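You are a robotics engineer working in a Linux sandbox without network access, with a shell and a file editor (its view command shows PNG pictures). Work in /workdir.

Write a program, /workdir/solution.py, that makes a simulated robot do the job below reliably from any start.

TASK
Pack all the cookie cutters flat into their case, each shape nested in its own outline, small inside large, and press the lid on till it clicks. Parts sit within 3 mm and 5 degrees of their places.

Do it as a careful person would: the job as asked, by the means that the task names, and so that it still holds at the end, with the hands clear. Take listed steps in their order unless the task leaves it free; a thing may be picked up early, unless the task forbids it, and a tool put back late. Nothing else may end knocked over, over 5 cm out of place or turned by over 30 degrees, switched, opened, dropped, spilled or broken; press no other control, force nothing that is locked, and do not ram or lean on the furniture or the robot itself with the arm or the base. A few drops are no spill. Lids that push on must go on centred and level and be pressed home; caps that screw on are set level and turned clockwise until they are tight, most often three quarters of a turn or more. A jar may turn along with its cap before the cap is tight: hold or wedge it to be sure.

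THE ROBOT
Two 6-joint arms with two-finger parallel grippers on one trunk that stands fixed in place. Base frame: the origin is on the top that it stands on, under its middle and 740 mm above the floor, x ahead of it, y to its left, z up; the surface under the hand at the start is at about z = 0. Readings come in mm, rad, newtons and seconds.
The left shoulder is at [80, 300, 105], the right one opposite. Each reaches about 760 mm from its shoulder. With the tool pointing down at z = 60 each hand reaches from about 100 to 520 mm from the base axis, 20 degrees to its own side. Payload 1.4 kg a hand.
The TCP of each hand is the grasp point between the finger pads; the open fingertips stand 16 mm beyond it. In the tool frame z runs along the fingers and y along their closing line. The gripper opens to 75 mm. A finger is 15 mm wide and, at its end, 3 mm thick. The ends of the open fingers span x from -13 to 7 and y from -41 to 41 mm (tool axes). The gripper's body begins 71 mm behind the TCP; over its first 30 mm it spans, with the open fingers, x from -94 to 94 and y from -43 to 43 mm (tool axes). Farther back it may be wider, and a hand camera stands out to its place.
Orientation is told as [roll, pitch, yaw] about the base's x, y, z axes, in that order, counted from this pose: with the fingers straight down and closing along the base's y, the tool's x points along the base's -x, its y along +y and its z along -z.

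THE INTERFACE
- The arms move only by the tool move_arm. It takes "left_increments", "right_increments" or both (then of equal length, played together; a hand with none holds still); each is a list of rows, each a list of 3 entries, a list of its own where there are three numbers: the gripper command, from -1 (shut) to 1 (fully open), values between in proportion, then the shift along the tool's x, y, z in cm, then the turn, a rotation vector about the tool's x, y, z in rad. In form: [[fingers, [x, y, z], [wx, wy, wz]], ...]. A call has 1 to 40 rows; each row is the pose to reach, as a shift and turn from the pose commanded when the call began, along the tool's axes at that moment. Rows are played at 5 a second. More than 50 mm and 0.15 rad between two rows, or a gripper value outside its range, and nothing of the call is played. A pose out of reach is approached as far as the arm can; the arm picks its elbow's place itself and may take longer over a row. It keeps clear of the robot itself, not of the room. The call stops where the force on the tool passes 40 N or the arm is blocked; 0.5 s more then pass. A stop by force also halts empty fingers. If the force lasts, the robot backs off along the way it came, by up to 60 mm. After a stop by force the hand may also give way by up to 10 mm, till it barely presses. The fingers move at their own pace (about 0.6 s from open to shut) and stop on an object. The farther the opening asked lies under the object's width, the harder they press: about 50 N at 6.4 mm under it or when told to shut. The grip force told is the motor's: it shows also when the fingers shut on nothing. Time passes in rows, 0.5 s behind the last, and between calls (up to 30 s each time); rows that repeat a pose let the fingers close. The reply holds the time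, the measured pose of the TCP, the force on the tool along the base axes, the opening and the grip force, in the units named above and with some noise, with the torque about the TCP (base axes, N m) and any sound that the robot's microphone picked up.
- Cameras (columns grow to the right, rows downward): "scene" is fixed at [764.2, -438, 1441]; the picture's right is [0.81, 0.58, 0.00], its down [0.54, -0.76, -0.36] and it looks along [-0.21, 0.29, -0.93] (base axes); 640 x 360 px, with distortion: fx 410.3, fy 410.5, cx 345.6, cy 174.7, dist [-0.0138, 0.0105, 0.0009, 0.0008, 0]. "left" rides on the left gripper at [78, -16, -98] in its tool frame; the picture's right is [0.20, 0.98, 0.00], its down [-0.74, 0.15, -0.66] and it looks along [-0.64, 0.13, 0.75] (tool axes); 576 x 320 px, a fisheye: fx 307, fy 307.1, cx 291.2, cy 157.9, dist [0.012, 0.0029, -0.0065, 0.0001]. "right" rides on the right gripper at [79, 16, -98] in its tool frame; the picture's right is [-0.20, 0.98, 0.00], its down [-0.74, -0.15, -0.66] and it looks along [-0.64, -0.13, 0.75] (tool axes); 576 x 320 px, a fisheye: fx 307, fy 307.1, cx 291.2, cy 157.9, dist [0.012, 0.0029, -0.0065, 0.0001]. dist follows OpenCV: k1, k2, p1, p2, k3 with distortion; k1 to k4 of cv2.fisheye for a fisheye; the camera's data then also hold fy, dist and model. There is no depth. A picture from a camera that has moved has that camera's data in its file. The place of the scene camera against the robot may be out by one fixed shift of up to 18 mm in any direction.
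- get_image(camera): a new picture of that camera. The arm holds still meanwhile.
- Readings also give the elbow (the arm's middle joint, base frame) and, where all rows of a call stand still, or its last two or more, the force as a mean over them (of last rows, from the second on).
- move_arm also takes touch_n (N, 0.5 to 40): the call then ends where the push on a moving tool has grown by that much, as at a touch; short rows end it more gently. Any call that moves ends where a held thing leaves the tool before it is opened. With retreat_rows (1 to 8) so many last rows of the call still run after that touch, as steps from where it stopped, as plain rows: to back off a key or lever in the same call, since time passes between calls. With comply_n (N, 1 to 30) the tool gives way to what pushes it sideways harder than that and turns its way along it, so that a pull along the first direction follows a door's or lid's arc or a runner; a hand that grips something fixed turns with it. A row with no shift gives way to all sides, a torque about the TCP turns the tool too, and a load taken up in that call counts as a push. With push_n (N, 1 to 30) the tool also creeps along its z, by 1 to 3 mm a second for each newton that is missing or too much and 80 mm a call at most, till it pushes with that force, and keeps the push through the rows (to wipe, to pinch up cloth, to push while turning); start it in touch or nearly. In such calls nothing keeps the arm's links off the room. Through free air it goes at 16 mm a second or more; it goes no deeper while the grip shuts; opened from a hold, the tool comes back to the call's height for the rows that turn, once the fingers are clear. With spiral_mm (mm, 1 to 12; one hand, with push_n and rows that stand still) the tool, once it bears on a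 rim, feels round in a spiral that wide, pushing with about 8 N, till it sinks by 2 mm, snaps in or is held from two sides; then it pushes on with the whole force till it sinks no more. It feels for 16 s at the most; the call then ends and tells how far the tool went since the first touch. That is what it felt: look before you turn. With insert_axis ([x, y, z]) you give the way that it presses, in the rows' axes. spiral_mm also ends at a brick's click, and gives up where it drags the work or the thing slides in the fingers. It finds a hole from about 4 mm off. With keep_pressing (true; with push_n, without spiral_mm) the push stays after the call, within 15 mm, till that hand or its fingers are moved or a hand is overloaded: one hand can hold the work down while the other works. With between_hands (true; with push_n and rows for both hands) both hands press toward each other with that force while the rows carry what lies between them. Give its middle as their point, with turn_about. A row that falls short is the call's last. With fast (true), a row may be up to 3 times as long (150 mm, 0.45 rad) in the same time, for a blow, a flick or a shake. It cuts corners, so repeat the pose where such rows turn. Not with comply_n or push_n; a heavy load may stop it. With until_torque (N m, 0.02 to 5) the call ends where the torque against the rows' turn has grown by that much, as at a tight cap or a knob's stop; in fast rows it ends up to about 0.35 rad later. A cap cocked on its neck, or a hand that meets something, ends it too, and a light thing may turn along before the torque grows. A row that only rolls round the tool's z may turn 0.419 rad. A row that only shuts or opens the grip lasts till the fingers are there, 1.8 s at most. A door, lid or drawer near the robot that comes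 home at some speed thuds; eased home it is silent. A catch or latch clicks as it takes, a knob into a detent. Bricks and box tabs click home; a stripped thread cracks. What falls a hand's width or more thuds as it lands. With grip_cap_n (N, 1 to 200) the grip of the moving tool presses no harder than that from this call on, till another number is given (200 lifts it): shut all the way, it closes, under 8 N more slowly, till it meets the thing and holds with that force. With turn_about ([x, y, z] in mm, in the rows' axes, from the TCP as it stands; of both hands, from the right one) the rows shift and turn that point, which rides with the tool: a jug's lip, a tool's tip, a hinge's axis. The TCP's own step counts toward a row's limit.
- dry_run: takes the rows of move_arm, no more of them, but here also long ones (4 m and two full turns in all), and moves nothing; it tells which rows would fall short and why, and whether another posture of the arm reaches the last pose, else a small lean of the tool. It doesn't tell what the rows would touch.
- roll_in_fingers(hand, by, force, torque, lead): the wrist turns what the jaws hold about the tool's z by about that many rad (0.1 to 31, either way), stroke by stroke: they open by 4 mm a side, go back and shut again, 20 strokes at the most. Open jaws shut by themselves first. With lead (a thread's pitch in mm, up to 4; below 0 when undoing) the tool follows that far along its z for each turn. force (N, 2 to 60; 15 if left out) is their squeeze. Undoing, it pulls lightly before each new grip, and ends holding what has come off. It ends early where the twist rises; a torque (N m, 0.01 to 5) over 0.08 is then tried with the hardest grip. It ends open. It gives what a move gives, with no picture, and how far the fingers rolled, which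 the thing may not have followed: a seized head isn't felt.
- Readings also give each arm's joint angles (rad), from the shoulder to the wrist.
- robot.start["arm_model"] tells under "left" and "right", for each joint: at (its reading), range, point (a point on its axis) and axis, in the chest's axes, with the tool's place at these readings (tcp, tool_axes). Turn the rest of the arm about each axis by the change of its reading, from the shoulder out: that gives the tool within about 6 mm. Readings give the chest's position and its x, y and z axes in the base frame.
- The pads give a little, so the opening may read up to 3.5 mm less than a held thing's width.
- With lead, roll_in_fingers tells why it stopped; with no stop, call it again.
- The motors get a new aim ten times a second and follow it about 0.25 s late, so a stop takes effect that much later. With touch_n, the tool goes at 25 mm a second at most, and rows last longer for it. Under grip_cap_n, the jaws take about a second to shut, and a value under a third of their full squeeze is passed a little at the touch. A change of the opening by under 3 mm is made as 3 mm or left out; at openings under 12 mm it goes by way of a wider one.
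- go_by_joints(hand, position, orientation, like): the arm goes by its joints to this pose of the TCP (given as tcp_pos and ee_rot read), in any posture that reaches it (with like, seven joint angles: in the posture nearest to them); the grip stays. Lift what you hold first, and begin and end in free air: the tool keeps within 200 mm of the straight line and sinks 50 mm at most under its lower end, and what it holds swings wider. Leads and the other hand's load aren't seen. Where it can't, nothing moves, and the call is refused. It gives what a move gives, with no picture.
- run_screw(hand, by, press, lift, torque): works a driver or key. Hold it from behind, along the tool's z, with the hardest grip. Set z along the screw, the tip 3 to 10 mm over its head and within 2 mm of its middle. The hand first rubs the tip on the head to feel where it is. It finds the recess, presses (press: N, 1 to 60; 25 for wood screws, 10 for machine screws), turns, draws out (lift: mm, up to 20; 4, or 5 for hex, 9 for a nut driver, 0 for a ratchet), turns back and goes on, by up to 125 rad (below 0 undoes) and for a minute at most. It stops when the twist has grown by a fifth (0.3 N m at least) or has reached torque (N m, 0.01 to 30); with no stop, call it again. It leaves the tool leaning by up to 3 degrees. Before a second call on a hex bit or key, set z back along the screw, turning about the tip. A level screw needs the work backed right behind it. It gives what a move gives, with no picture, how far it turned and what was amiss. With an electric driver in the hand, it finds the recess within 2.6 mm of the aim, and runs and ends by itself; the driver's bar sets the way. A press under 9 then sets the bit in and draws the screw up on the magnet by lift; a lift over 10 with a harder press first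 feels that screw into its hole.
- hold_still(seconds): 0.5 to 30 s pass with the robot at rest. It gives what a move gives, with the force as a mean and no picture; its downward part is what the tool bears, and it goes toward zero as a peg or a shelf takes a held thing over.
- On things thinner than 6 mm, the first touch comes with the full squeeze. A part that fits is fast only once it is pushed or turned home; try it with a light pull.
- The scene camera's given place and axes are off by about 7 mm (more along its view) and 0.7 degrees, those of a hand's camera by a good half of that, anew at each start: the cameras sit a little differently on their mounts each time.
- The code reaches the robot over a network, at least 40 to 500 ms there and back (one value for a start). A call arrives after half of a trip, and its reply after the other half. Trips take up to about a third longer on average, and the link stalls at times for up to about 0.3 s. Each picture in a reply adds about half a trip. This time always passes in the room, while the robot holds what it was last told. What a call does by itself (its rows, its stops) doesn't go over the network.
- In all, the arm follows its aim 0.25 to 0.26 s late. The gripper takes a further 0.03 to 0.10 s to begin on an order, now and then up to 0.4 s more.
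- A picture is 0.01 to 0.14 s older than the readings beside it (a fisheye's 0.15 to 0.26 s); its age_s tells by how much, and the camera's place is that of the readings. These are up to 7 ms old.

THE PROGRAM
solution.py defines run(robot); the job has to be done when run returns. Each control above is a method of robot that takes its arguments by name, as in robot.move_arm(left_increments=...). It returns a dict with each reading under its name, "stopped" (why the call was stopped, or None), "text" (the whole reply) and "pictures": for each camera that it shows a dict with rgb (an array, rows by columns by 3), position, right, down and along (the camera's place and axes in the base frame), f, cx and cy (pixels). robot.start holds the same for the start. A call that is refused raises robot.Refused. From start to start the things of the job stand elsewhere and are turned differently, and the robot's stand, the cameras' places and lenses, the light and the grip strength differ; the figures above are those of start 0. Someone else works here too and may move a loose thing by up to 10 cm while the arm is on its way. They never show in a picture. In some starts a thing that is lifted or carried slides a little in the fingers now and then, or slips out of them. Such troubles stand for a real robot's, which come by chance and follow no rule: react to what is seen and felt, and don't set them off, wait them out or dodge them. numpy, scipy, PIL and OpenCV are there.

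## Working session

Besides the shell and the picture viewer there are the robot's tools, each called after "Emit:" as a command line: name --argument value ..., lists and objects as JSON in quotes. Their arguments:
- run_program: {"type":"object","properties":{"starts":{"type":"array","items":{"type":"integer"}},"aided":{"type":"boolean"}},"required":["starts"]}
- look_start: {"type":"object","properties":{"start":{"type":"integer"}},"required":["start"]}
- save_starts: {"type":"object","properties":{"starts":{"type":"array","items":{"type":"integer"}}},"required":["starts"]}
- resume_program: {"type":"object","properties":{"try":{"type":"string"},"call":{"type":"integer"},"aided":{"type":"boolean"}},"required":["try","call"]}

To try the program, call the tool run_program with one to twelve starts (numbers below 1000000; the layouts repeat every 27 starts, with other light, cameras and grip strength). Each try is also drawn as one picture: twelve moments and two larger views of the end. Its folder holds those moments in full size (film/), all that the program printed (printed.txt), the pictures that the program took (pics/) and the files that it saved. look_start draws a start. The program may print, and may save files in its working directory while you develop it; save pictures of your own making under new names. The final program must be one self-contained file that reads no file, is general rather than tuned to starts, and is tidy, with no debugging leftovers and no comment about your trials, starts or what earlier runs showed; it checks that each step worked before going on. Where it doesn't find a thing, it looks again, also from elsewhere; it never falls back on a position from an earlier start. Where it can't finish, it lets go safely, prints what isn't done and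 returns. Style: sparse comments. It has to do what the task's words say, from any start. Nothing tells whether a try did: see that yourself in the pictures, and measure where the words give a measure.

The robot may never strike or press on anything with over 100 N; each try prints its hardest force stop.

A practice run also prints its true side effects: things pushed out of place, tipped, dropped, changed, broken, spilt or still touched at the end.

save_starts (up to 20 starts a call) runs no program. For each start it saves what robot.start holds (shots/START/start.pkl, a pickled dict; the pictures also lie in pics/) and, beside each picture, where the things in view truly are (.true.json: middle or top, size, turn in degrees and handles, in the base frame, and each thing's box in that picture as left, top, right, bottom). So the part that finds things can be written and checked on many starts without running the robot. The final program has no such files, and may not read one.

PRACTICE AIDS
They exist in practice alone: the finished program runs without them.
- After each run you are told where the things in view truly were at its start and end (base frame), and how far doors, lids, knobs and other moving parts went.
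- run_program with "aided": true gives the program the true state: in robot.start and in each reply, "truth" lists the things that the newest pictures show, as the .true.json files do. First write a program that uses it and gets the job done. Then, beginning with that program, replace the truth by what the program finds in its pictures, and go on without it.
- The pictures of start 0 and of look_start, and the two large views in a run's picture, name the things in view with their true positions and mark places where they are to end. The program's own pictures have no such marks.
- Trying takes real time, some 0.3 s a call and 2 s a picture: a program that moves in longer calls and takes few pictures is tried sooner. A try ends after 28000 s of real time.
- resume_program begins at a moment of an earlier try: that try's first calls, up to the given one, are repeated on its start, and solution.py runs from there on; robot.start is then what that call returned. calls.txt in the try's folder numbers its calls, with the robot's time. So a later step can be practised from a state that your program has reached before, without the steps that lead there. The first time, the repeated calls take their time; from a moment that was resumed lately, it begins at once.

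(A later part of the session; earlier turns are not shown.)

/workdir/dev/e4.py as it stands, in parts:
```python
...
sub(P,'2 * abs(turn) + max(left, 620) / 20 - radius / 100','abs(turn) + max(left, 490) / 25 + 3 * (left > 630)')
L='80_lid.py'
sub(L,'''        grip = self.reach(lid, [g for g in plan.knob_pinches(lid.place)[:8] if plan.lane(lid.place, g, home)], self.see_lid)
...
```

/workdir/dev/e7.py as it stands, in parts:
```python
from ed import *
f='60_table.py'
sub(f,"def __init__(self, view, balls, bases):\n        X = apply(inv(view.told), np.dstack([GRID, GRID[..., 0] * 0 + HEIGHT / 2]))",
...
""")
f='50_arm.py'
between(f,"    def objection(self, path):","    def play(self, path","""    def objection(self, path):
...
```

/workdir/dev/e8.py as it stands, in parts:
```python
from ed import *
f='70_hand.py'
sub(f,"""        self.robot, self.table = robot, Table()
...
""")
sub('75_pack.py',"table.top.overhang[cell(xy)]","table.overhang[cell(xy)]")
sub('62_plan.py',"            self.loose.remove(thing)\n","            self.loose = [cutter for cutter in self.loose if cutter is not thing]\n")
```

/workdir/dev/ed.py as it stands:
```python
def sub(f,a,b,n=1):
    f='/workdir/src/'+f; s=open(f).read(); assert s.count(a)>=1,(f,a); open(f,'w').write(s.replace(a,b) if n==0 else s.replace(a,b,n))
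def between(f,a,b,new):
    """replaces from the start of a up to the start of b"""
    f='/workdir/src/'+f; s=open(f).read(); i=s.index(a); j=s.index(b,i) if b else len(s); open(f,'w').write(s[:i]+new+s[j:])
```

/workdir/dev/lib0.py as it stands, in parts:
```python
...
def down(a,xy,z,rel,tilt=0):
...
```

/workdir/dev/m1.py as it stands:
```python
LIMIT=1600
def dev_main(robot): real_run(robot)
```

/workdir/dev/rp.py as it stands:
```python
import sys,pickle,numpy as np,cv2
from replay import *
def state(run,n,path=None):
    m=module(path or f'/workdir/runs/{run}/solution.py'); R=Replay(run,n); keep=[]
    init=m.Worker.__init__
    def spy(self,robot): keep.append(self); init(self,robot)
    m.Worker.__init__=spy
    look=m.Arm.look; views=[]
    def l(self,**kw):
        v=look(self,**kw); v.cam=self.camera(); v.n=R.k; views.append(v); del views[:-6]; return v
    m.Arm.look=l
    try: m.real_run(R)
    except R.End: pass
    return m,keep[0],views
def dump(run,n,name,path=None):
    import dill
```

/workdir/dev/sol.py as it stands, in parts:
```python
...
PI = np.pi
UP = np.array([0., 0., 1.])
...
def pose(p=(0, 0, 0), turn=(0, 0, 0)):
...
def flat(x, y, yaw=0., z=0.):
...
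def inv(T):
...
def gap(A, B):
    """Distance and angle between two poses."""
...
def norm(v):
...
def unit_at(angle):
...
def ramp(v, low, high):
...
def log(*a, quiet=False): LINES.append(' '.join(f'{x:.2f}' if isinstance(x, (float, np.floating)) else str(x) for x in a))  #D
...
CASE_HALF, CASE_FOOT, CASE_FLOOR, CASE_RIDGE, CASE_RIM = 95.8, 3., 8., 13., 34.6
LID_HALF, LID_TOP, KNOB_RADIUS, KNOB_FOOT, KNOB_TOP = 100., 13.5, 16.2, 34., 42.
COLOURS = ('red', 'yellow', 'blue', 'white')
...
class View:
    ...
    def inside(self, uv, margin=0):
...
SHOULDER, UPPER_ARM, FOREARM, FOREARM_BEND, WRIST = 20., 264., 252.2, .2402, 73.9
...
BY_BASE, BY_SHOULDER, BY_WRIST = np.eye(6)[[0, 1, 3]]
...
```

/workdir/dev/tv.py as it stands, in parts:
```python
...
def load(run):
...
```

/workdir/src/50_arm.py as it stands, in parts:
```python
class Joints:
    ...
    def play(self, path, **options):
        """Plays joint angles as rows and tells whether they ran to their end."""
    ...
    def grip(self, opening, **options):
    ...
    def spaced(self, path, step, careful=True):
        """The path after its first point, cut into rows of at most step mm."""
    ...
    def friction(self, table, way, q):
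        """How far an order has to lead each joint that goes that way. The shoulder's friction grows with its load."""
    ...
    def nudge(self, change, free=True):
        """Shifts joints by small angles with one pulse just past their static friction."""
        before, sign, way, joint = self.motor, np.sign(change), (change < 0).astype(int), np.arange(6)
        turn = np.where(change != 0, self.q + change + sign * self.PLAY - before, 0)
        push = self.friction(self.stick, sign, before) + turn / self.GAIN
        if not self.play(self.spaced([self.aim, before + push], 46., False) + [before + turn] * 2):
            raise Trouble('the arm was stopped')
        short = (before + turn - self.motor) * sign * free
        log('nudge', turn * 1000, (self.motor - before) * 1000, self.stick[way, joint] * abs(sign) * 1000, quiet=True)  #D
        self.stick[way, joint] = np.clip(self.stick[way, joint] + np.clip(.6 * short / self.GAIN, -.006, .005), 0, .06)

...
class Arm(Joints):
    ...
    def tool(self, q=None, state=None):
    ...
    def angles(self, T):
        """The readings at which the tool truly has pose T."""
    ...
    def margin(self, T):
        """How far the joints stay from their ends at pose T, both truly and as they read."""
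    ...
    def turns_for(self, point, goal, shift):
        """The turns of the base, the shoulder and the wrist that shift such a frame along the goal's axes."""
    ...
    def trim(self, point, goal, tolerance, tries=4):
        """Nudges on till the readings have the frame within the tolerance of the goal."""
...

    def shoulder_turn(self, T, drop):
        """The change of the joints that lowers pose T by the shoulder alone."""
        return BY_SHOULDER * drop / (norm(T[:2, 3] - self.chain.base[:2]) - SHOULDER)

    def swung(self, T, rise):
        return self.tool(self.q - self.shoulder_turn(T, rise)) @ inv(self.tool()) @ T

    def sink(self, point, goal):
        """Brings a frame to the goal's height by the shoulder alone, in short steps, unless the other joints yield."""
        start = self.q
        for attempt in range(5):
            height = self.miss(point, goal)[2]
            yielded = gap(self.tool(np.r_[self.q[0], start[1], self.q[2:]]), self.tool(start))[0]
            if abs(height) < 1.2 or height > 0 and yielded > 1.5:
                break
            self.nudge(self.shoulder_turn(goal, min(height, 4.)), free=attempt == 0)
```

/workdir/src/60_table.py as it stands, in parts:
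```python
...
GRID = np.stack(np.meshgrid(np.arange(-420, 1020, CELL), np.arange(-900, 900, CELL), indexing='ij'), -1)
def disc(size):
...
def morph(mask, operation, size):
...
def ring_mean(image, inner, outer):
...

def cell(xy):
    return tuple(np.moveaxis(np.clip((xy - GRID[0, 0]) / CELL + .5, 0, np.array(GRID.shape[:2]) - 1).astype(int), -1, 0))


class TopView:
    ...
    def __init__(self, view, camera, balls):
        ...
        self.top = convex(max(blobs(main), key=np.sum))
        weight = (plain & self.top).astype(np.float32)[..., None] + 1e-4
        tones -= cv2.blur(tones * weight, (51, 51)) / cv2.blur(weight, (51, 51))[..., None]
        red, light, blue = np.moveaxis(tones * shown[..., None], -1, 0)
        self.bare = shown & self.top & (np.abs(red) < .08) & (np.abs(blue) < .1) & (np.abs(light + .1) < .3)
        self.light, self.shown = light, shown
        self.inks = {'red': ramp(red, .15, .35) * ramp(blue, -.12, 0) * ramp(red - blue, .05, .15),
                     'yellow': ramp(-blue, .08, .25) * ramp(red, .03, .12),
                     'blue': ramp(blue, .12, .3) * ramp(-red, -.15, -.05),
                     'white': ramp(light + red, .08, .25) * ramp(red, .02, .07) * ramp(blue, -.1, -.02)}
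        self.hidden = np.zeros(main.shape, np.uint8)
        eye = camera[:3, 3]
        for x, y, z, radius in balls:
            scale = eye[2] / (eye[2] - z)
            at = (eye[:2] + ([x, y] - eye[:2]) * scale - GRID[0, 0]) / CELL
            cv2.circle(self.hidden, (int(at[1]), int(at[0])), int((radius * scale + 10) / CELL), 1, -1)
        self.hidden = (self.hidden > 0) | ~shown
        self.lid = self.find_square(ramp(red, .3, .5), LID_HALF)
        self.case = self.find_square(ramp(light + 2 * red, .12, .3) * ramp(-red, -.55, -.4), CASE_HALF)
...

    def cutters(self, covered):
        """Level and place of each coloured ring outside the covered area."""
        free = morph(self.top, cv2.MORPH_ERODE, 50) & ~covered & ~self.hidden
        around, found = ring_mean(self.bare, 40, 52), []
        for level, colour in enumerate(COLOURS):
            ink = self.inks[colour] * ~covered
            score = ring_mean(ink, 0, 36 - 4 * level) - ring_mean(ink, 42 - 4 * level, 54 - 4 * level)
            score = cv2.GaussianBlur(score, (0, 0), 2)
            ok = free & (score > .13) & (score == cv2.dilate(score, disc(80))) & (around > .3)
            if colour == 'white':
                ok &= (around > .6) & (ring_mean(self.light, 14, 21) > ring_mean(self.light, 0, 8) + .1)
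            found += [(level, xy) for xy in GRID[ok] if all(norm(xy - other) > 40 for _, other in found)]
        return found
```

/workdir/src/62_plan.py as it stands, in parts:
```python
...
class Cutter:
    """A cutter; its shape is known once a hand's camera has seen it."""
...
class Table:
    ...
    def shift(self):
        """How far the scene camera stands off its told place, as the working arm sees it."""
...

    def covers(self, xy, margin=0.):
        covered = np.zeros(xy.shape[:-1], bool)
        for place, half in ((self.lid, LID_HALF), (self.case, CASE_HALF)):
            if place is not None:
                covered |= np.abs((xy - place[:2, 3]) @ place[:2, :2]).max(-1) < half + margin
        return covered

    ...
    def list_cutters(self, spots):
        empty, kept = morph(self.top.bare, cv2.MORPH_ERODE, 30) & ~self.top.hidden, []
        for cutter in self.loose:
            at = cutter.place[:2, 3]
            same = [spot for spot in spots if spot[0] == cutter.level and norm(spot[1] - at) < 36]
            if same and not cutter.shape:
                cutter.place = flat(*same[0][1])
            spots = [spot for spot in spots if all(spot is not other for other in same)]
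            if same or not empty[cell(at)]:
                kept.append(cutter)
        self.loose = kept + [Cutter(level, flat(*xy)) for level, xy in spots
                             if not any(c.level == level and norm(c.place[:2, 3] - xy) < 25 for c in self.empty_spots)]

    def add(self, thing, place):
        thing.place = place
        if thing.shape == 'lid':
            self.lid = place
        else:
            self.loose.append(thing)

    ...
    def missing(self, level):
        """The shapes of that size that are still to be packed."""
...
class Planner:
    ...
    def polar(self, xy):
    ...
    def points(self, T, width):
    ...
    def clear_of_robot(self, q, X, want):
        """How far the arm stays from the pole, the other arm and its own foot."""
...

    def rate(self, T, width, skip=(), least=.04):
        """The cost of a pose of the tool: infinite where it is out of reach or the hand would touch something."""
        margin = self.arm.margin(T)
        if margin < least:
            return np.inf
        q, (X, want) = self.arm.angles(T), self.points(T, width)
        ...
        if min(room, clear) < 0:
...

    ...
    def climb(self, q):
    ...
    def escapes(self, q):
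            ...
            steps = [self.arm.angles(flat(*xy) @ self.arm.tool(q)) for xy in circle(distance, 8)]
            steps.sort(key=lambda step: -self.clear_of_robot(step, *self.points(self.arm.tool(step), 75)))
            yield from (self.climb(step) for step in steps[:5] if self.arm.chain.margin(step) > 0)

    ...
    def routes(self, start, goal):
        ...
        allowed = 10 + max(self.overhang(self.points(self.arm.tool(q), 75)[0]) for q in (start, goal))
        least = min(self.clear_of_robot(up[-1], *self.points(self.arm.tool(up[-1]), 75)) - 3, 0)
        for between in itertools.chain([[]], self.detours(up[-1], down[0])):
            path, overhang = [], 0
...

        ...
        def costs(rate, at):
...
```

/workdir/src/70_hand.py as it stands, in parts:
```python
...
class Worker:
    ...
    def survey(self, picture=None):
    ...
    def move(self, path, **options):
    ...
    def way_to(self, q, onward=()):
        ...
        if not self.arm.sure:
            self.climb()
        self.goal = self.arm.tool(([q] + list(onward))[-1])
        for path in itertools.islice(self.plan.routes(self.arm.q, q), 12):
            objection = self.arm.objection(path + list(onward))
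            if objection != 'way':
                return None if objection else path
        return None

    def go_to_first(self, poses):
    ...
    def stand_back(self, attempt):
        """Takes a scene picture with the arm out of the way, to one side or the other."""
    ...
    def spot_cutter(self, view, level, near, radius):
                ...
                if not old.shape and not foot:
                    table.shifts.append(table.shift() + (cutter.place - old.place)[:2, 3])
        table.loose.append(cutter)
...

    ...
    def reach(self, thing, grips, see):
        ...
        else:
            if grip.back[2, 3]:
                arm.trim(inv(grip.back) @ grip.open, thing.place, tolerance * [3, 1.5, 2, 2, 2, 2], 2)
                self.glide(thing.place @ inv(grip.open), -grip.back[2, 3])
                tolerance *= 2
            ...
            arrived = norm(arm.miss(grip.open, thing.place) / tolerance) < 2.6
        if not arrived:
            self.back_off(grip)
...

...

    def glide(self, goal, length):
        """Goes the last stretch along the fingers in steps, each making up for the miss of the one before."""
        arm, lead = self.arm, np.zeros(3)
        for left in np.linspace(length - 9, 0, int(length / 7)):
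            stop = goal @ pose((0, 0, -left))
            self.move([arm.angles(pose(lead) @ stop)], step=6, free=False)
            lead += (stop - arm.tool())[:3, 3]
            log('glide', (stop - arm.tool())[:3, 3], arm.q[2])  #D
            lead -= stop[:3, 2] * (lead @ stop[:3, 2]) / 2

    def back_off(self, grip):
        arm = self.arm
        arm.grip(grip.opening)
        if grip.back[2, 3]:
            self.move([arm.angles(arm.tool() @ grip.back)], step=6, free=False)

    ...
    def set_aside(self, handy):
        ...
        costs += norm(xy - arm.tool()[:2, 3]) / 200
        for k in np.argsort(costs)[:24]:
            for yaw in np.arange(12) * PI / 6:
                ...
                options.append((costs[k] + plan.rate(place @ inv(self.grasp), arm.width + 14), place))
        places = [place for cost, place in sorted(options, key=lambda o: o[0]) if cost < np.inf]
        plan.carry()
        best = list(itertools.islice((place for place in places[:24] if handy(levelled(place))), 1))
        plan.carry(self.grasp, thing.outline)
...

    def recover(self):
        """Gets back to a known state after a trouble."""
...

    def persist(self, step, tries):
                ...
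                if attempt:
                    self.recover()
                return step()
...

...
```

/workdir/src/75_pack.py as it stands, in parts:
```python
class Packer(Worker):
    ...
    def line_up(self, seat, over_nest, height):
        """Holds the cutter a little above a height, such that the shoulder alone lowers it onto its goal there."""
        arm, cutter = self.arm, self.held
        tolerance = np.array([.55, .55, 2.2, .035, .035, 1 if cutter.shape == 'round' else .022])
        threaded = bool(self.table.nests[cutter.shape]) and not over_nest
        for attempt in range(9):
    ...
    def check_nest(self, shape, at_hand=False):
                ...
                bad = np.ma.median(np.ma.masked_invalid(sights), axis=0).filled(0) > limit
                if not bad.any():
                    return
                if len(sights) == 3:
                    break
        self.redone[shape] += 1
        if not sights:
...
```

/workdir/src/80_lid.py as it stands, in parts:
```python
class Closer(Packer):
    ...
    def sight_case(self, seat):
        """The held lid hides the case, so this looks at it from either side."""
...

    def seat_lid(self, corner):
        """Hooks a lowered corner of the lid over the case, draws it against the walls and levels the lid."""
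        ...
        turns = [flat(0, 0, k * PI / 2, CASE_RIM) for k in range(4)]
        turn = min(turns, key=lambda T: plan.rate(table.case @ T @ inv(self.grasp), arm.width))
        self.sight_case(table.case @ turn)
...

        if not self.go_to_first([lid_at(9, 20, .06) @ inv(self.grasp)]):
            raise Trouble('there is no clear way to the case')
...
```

```bash
cd /workdir/dev && cat > e9.py <<'EOF'
from ed import *
f='50_arm.py'
sub(f,"""        push = self.friction(self.stick, sign, before) + turn / self.GAIN
        if not self.play(self.spaced([self.aim, before + push], 46., False) + [before + turn] * 2):
""","""        peak, end = before + self.friction(self.stick, sign, before) + turn / self.GAIN, before + turn
        if not self.play(self.spaced([self.aim, peak], 46., False) + self.spaced([peak, end], 46., False) + [end]):
""")
sub(f,"short = (before + turn - self.motor) * sign * free","short = (end - self.motor) * sign * free")
between(f,"    def shoulder_turn","    def swung",'''    def shoulder_turn(self, T, drop):
        """The change of the joints that lowers pose T by the shoulder. Near the arm's foot the wrist keeps the way steep."""
        reach = norm(T[:2, 3] - self.chain.base[:2]) - SHOULDER
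        if reach < 240:
            return self.turns_for(inv(self.tool()) @ T, pose(T[:3, 3]), (0, 0, -drop)) * (BY_SHOULDER + BY_WRIST)
        return BY_SHOULDER * drop / reach

''')
sub(f,"""by the shoulder alone, in short steps, unless the other joints yield.\"\"\"
        start = self.q
""","""by the shoulder, in short steps, unless the other joints yield.\"\"\"
        start, way = self.q, self.shoulder_turn(goal, 1.)
""")
sub(f,"yielded = gap(self.tool(np.r_[self.q[0], start[1], self.q[2:]]), self.tool(start))[0]","yielded = gap(self.tool(), self.tool(start + way * (self.q - start)[1] / way[1]))[0]")
sub(f,"self.nudge(self.shoulder_turn(goal, min(height, 4.)), free=attempt == 0)","self.nudge(way * min(height, 4.), free=attempt == 0)")

f='60_table.py'
sub(f,"""def cell(xy):""","""def in_square(xy, place, half):
    return np.abs((xy - place[:2, 3]) @ place[:2, :2]).max(-1) < half


def cell(xy):""")
sub(f,""" * ramp(-red, -.15, -.05),
                     'white': ramp(light + red, .08, .25) * ramp(red, .02, .07) * ramp(blue, -.1, -.02)}
""",""" * ramp(-red, -.15, -.05)}
""")
between(f,"    def cutters(self, covered):",None,'''    def cutters(self, covered):
        """Level and place of each ring outside the covered area. A white one shows as a pale rim about a shaded inside."""
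        for (place, share), half in ((self.lid, LID_HALF), (self.case, CASE_HALF)):
            if share > .5:
                covered = covered | in_square(GRID, place, half + 12)
        around, rim, found = ring_mean(self.bare, 40, 52), ring_mean(self.light, 14, 21), []
        free = morph(self.top, cv2.MORPH_ERODE, 50) & ~covered & ~self.hidden & (around > .3)
        for level, colour in enumerate(COLOURS):
            if colour == 'white':
                score = cv2.GaussianBlur(rim - ring_mean(self.light, 0, 8), (0, 0), 1)
                ok = (score > .45) & (rim > -.15) & (around > .6)
            else:
                ink = self.inks[colour] * ~covered
                score = ring_mean(ink, 0, 36 - 4 * level) - ring_mean(ink, 42 - 4 * level, 54 - 4 * level)
                score = cv2.GaussianBlur(score, (0, 0), 2)
                ok = score > .13
            ok &= free & (score == cv2.dilate(score, disc(80)))
            found += [(level, xy) for xy in GRID[ok] if all(norm(xy - other) > 40 for _, other in found)]
        return found


''')

f='62_plan.py'
sub(f,"covered |= np.abs((xy - place[:2, 3]) @ place[:2, :2]).max(-1) < half + margin","covered |= in_square(xy, place, half + margin)")
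sub(f,"""    def covers(self, xy, margin=0.):""","""    def refine_shift(self, miss):
        before = self.shift()
        self.shifts.append(before + miss)
        self.lid = None if self.lid is None else flat(*self.shift() - before) @ self.lid

    def covers(self, xy, margin=0.):""")
between(f,"        self.loose = kept + [Cutter(level","    def add(self","""        kept += [Cutter(level, flat(*xy)) for level, xy in spots
                 if not any(c.level == level and norm(c.place[:2, 3] - xy) < 25 for c in self.empty_spots)]
        self.loose = [cutter for cutter in kept if self.missing(cutter.level)]

""")
sub(f,"""        least = min(self.clear_of_robot(up[-1], *self.points(self.arm.tool(up[-1]), 75)) - 3, 0)
""","""        least = min(0, *(self.clear_of_robot(q, *self.points(self.arm.tool(q), 75)) - 3 for q in (up[-1], down[0])))
""")

f='70_hand.py'
sub(f,"table.shifts.append(table.shift() + (cutter.place - old.place)[:2, 3])","table.refine_shift((cutter.place - old.place)[:2, 3])")
between(f,"        else:\n            if grip.back[2, 3]:\n","        if not arrived:","""        elif grip.back[2, 3]:
            arm.trim(inv(grip.back) @ grip.open, thing.place, tolerance * [3, 1.5, 2, 2, 2, 2], 2)
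            arrived = self.glide(thing.place @ inv(grip.open), -grip.back[2, 3])
        else:
            log('at grasp', arm.miss(grip.open, thing.place) * [1, 1, 1, 1e3, 1e3, 1e3])  #D
            arm.trim(grip.open, thing.place, tolerance)
            log('at grasp', arm.miss(grip.open, thing.place) * [1, 1, 1, 1e3, 1e3, 1e3])  #D
            arrived = norm(arm.miss(grip.open, thing.place) / tolerance) < 2.6
""")
between(f,"    def glide(self","    def back_off",'''    def glide(self, goal, length):
        """Goes along the fingers to a little past the goal, in steps that each make up for the miss of the one before."""
        arm, lead = self.arm, np.zeros(3)
        past = max([0] + [d for d in range(8) if arm.angles(goal @ pose((0, 0, d)))[2] > FOREARM_BEND + .22])
        for ahead in np.linspace(9 - length, past, int((length + past) / 7)):
            stop = goal @ pose((0, 0, ahead))
            self.move([arm.angles(pose(lead) @ stop)], step=6, free=False)
            miss = (stop - arm.tool())[:3, 3]
            log('glide', miss, arm.q[2])  #D
            lead += miss
            lead -= stop[:3, 2] * (lead @ stop[:3, 2]) / 2
        return norm(miss) < 9

''')
between(f,"        for k in np.argsort(costs)[:24]:","        places = [place for cost","""        for k in np.argsort(costs)[:40]:
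            places = [flat(*xy[k], yaw) @ rest for yaw in np.arange(12) * PI / 6]
            rates = [plan.rate(place @ inv(self.grasp), arm.width + 14) for place in places]
            options += [(costs[k] + rates[j], places[j]) for j in np.argsort(rates)[:3]]
""")
sub(f,"for place in places[:24] if handy","for place in places[:80] if handy")
sub(f,"    def recover(self):","    def recover(self, attempt):")
sub(f,"""        self.climb()
        self.survey()

    def persist""","""        self.climb()
        if attempt > 2:
            self.stand_back(attempt)
        else:
            self.survey()

    def persist""")
sub(f,"self.recover()","self.recover(attempt)")

f='75_pack.py'
sub(f,"""        tolerance = np.array([.55, .55, 2.2, .035, .035, 1 if cutter.shape == 'round' else .022])
""","""        lean = np.interp(self.plan.polar(arm.tool()[:2, 3])[1], (170, 300), (.02, .035))
        tolerance = np.array([.55, .55, 2.2, lean, lean, 1 if cutter.shape == 'round' else .022])
""")
sub(f,"such that the shoulder alone lowers","such that the shoulder lowers")
sub(f,"""                if not bad.any():
                    return
                if len(sights) == 3:
                    break
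""","""                unseen = nest[-1].level == 0 and np.isnan(sights).all(0).any() and attempt < 2
                if not bad.any() and not unseen:
                    return
                if bad.any() and len(sights) >= 3:
                    break
""")

f='80_lid.py'
sub(f,"    def seat_lid(self, corner):","    def seat_lid(self, attempt):")
between(f,"        turn = min(turns, key","        if not self.go_to_first([lid_at(9, 20","""        seats = [table.case @ T @ inv(self.grasp) for T in turns]
        turn = turns[np.argmin([min(plan.rate(T, arm.width), 99 - arm.margin(T)) for T in seats])]
        self.sight_case(table.case @ turn)
        seat = table.case @ turn
        ways = [np.r_[unit_at(PI / 4 + corner * PI / 2), 0] for corner in (attempt + np.arange(4)) % 4]
        way = min(ways, key=lambda way: plan.rate(seat @ pose(12 * way) @ inv(self.grasp), arm.width) // 1.5)

        def lid_at(out, height, lean):
            return seat @ pose(out * way + height * UP, lean * np.cross(UP, way))

""")
EOF
PYTHONPATH=. python3 e9.py && cd .. && dev/build.sh dev/harness.py dev/m1.py && python3 -c "
import numpy as np; print(np.inf//1.5, np.float64(np.inf)//1.5)"
```

```text
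nan nan<string>:2: RuntimeWarning: invalid value encountered in scalar floor_divide
```

```bash
cd /workdir/dev && cat > e10.py <<'EOF'
from ed import *
f='62_plan.py'
sub(f,"""    def rate(self, T, width, skip=()""","""    def clearance(self, q):
        return self.clear_of_robot(q, *self.points(self.arm.tool(q), 75))

    def rate(self, T, width, skip=()""")
sub(f,"steps.sort(key=lambda step: -self.clear_of_robot(step, *self.points(self.arm.tool(step), 75)))","steps.sort(key=self.clearance, reverse=True)")
sub(f,"least = min(0, *(self.clear_of_robot(q, *self.points(self.arm.tool(q), 75)) - 3 for q in (up[-1], down[0])))","least = min(0, self.clearance(up[-1]) - 3, self.clearance(down[0]) - 3)")
f='80_lid.py'
between(f,"        ways = [np.r_[unit_at","\n        def lid_at","""        ways = [np.r_[unit_at(PI / 4 + corner * PI / 2), 0] for corner in attempt + np.arange(4)]
        way = max(ways, key=lambda way: min(plan.clearance(arm.angles(seat @ pose(12 * way) @ inv(self.grasp))), 15))
""")
f='75_pack.py'
between(f,"                unseen = nest","        self.redone[shape] += 1","""                unseen = nest[-1].level == 0 and np.isnan(sights).all(0).any()
                if len(sights) == 3 or not (bad.any() or unseen):
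                    break
        if sights and not bad.any():
            return
""")
EOF
PYTHONPATH=. python3 e10.py && cd .. && dev/build.sh dev/harness.py dev/m1.py && python3 - <<'EOF'
import pickle,cv2,numpy as np
ims=[]
for run,a,b,name in (('036_start38',49,122,'large square'),('036_start57',44,111,'large round'),('036_start57',92,111,'small round'),('036_start103',54,75,'medium star'),('036_start44',48,164,'small round'),('038_start59',412,1601,'small star'),('024_start56',1233,1601,'medium star')):
    st,L=pickle.load(open(f'/workdir/runs/{run}/log.pkl','rb')); ns=[]
    for n in range(a,min(b,len(L))+1):
        e=L[n-1]
        if e['call']=='get_image' and e['kw']['camera']!='scene' and any(t['name'].startswith(name) and t['tilt']>80 for t in e['r']['truth']): ns.append(n)
    print(run,name,ns[:14])
EOF
```

```text
036_start38 large square [59, 64, 69, 74, 79, 84, 90, 94, 98, 100, 102, 104, 106, 108]
036_start57 large round [53, 57, 62, 68, 72, 74, 76, 78, 80, 82, 84, 86, 101, 105]
036_start57 small round [101, 105, 110]
036_start103 medium star [64, 69, 74]
036_start44 small round [57, 61, 66, 71, 75, 77, 79, 81, 83, 85, 87, 95, 104, 108]
038_start59 small star [418, 424, 428, 432, 437, 441, 446, 451, 456, 461, 466, 471, 476, 481]
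024_start56 medium star [1234, 1237, 1239, 1244, 1247, 1249, 1254, 1257, 1263, 1267, 1271, 1274, 1278, 1283]
```

```bash
cd /workdir/dev && cat > t95.py <<'EOF'
from rp import *
import io,contextlib
out=[]
for run,name,ns in (('036_start38','large square',[59,64,69,74]),('036_start57','large round',[53,57,62,68]),('036_start57','small round',[101,105,110]),('036_start103','medium star',[64,69,74]),('036_start44','small round',[57,61,66,71])):
    st,L=pickle.load(open(f'/workdir/runs/{run}/log.pkl','rb'))
    with contextlib.redirect_stdout(io.StringIO()): m,job,views=state(run,ns[-1])
    for v in views:
        if v.n in ns:
            t=[t for t in L[v.n-1]['r']['truth'] if t['name'].startswith(name)][0]
            out.append(dict(run=run,n=v.n,name=name,view=dict(v.__dict__),truth=t,case=job.table.case,lid=job.table.lid)); print(run,v.n,t['centre'],t['yaw'],v.cam[:3,3].round())
pickle.dump(out,open('lying.pkl','wb'))
ims=[cv2.resize(o['view']['rgb'].astype(np.uint8)[...,::-1],(384,214)) for o in out]
while len(ims)%4: ims.append(ims[0]*0)
cv2.imwrite('/tmp/a.png',np.vstack([np.hstack(ims[k:k+4]) for k in range(0,len(ims),4)]))
EOF
time python3 t95.py
```

```text
Traceback (most recent call last):
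  File "/workdir/dev/t95.py", line 14, in <module>
    cv2.imwrite('/tmp/a.png',np.vstack([np.hstack(ims[k:k+4]) for k in range(0,len(ims),4)]))
                             ~~~~~~~~~^^^^^^^^^^^^^^^^^^^^^^^^^^^^^^^^^^^^^^^^^^^^^^^^^^^^^^
ValueError: need at least one array to concatenate

real	0m22.507s
user	0m22.676s
sys	0m0.664s
```

View /tmp/a.png

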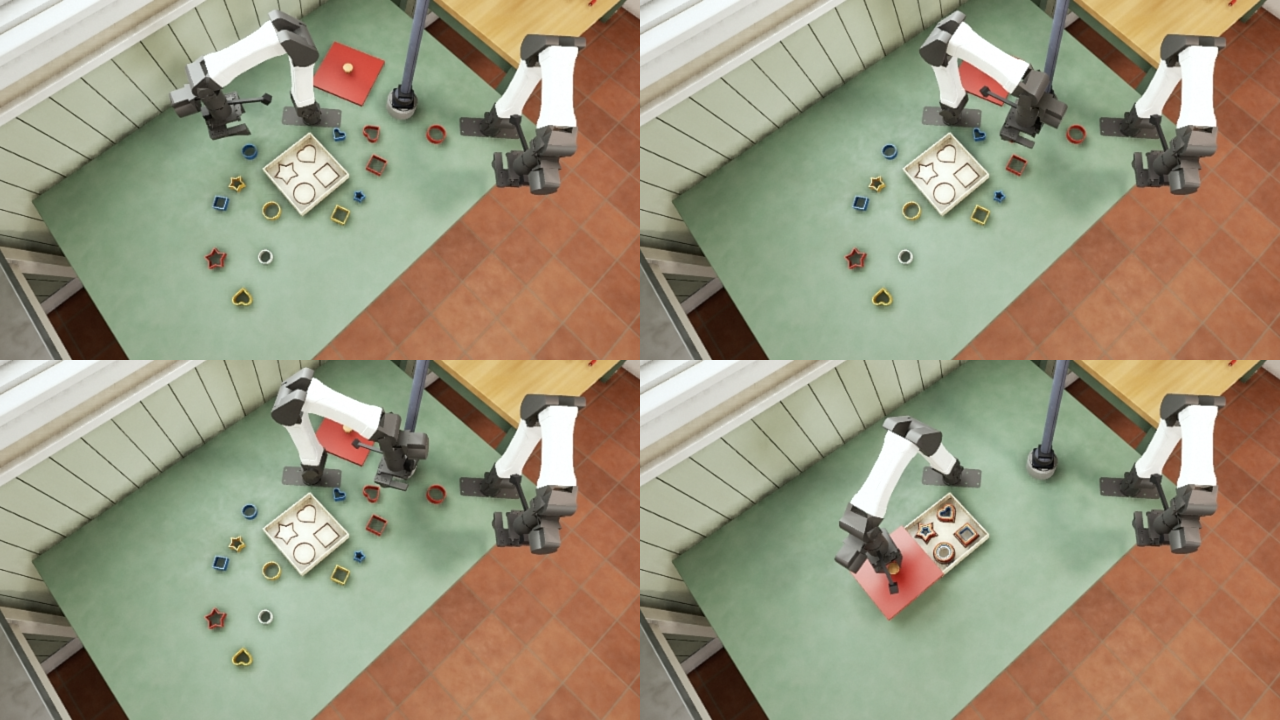

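```bash
cd /workdir/dev && sed -i 's/try: m.real_run(R)/try: m.dev_main(R)/' rp.py && time python3 t95.py
```

```text
036_start38 59 [741.0, -445.0, 25.0] 49.0 [ 652. -308.  155.]
036_start38 64 [741.0, -445.0, 25.0] 49.0 [ 611. -489.  118.]
036_start38 69 [741.0, -445.0, 25.0] 49.0 [ 654. -305.  159.]
036_start38 74 [741.0, -445.0, 25.0] 49.0 [ 635. -326.  158.]
036_start57 53 [789.0, -523.0, 30.0] -98.0 [ 624. -568.  117.]
036_start57 57 [789.0, -523.0, 30.0] -98.0 [ 624. -568.  118.]
036_start57 62 [789.0, -523.0, 30.0] -98.0 [ 652. -360.  153.]
036_start57 68 [789.0, -523.0, 30.0] -98.0 [ 622. -451.  138.]
036_start57 101 [745.0, -381.0, 23.0] -108.0 [ 631. -447.  140.]
036_start57 105 [745.0, -381.0, 23.0] -108.0 [ 632. -447.  137.]
036_start57 110 [745.0, -381.0, 23.0] -108.0 [ 636. -261.  160.]
036_start103 64 [815.0, 402.0, 22.0] -54.0 [645. 463. 118.]
036_start103 69 [815.0, 402.0, 22.0] -54.0 [681. 276. 154.]
036_start103 74 [815.0, 402.0, 22.0] -54.0 [645. 464. 120.]
036_start44 57 [809.0, -359.0, 23.0] 99.0 [ 648. -449.  123.]
036_start44 61 [809.0, -359.0, 23.0] 99.0 [ 645. -446.  126.]
036_start44 66 [809.0, -359.0, 23.0] 99.0 [ 632. -223.  149.]
036_start44 71 [809.0, -359.0, 23.0] 99.0 [535.  -4. 183.]
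real	0m54.413s
user	0m54.607s
sys	0m0.724s
```

```bash
cd /workdir && wc -l src/*.py && cat dev/build.sh
```

```text
   124 src/10_head.py
     3 src/15_log.py
   137 src/20_parts.py
   199 src/30_view.py
    67 src/40_kin.py
   324 src/50_arm.py
   106 src/60_table.py
   457 src/62_plan.py
   514 src/70_hand.py
   285 src/75_pack.py
   157 src/80_lid.py
    12 src/90_run.py
  2385 total
#!/bin/bash
cd /workdir; cat src/[0-9]*.py > dev/sol.py; cp dev/sol.py solution.py
[ -n "$1" ] && cat "$@" >> solution.py
python3 -m py_compile solution.py
```

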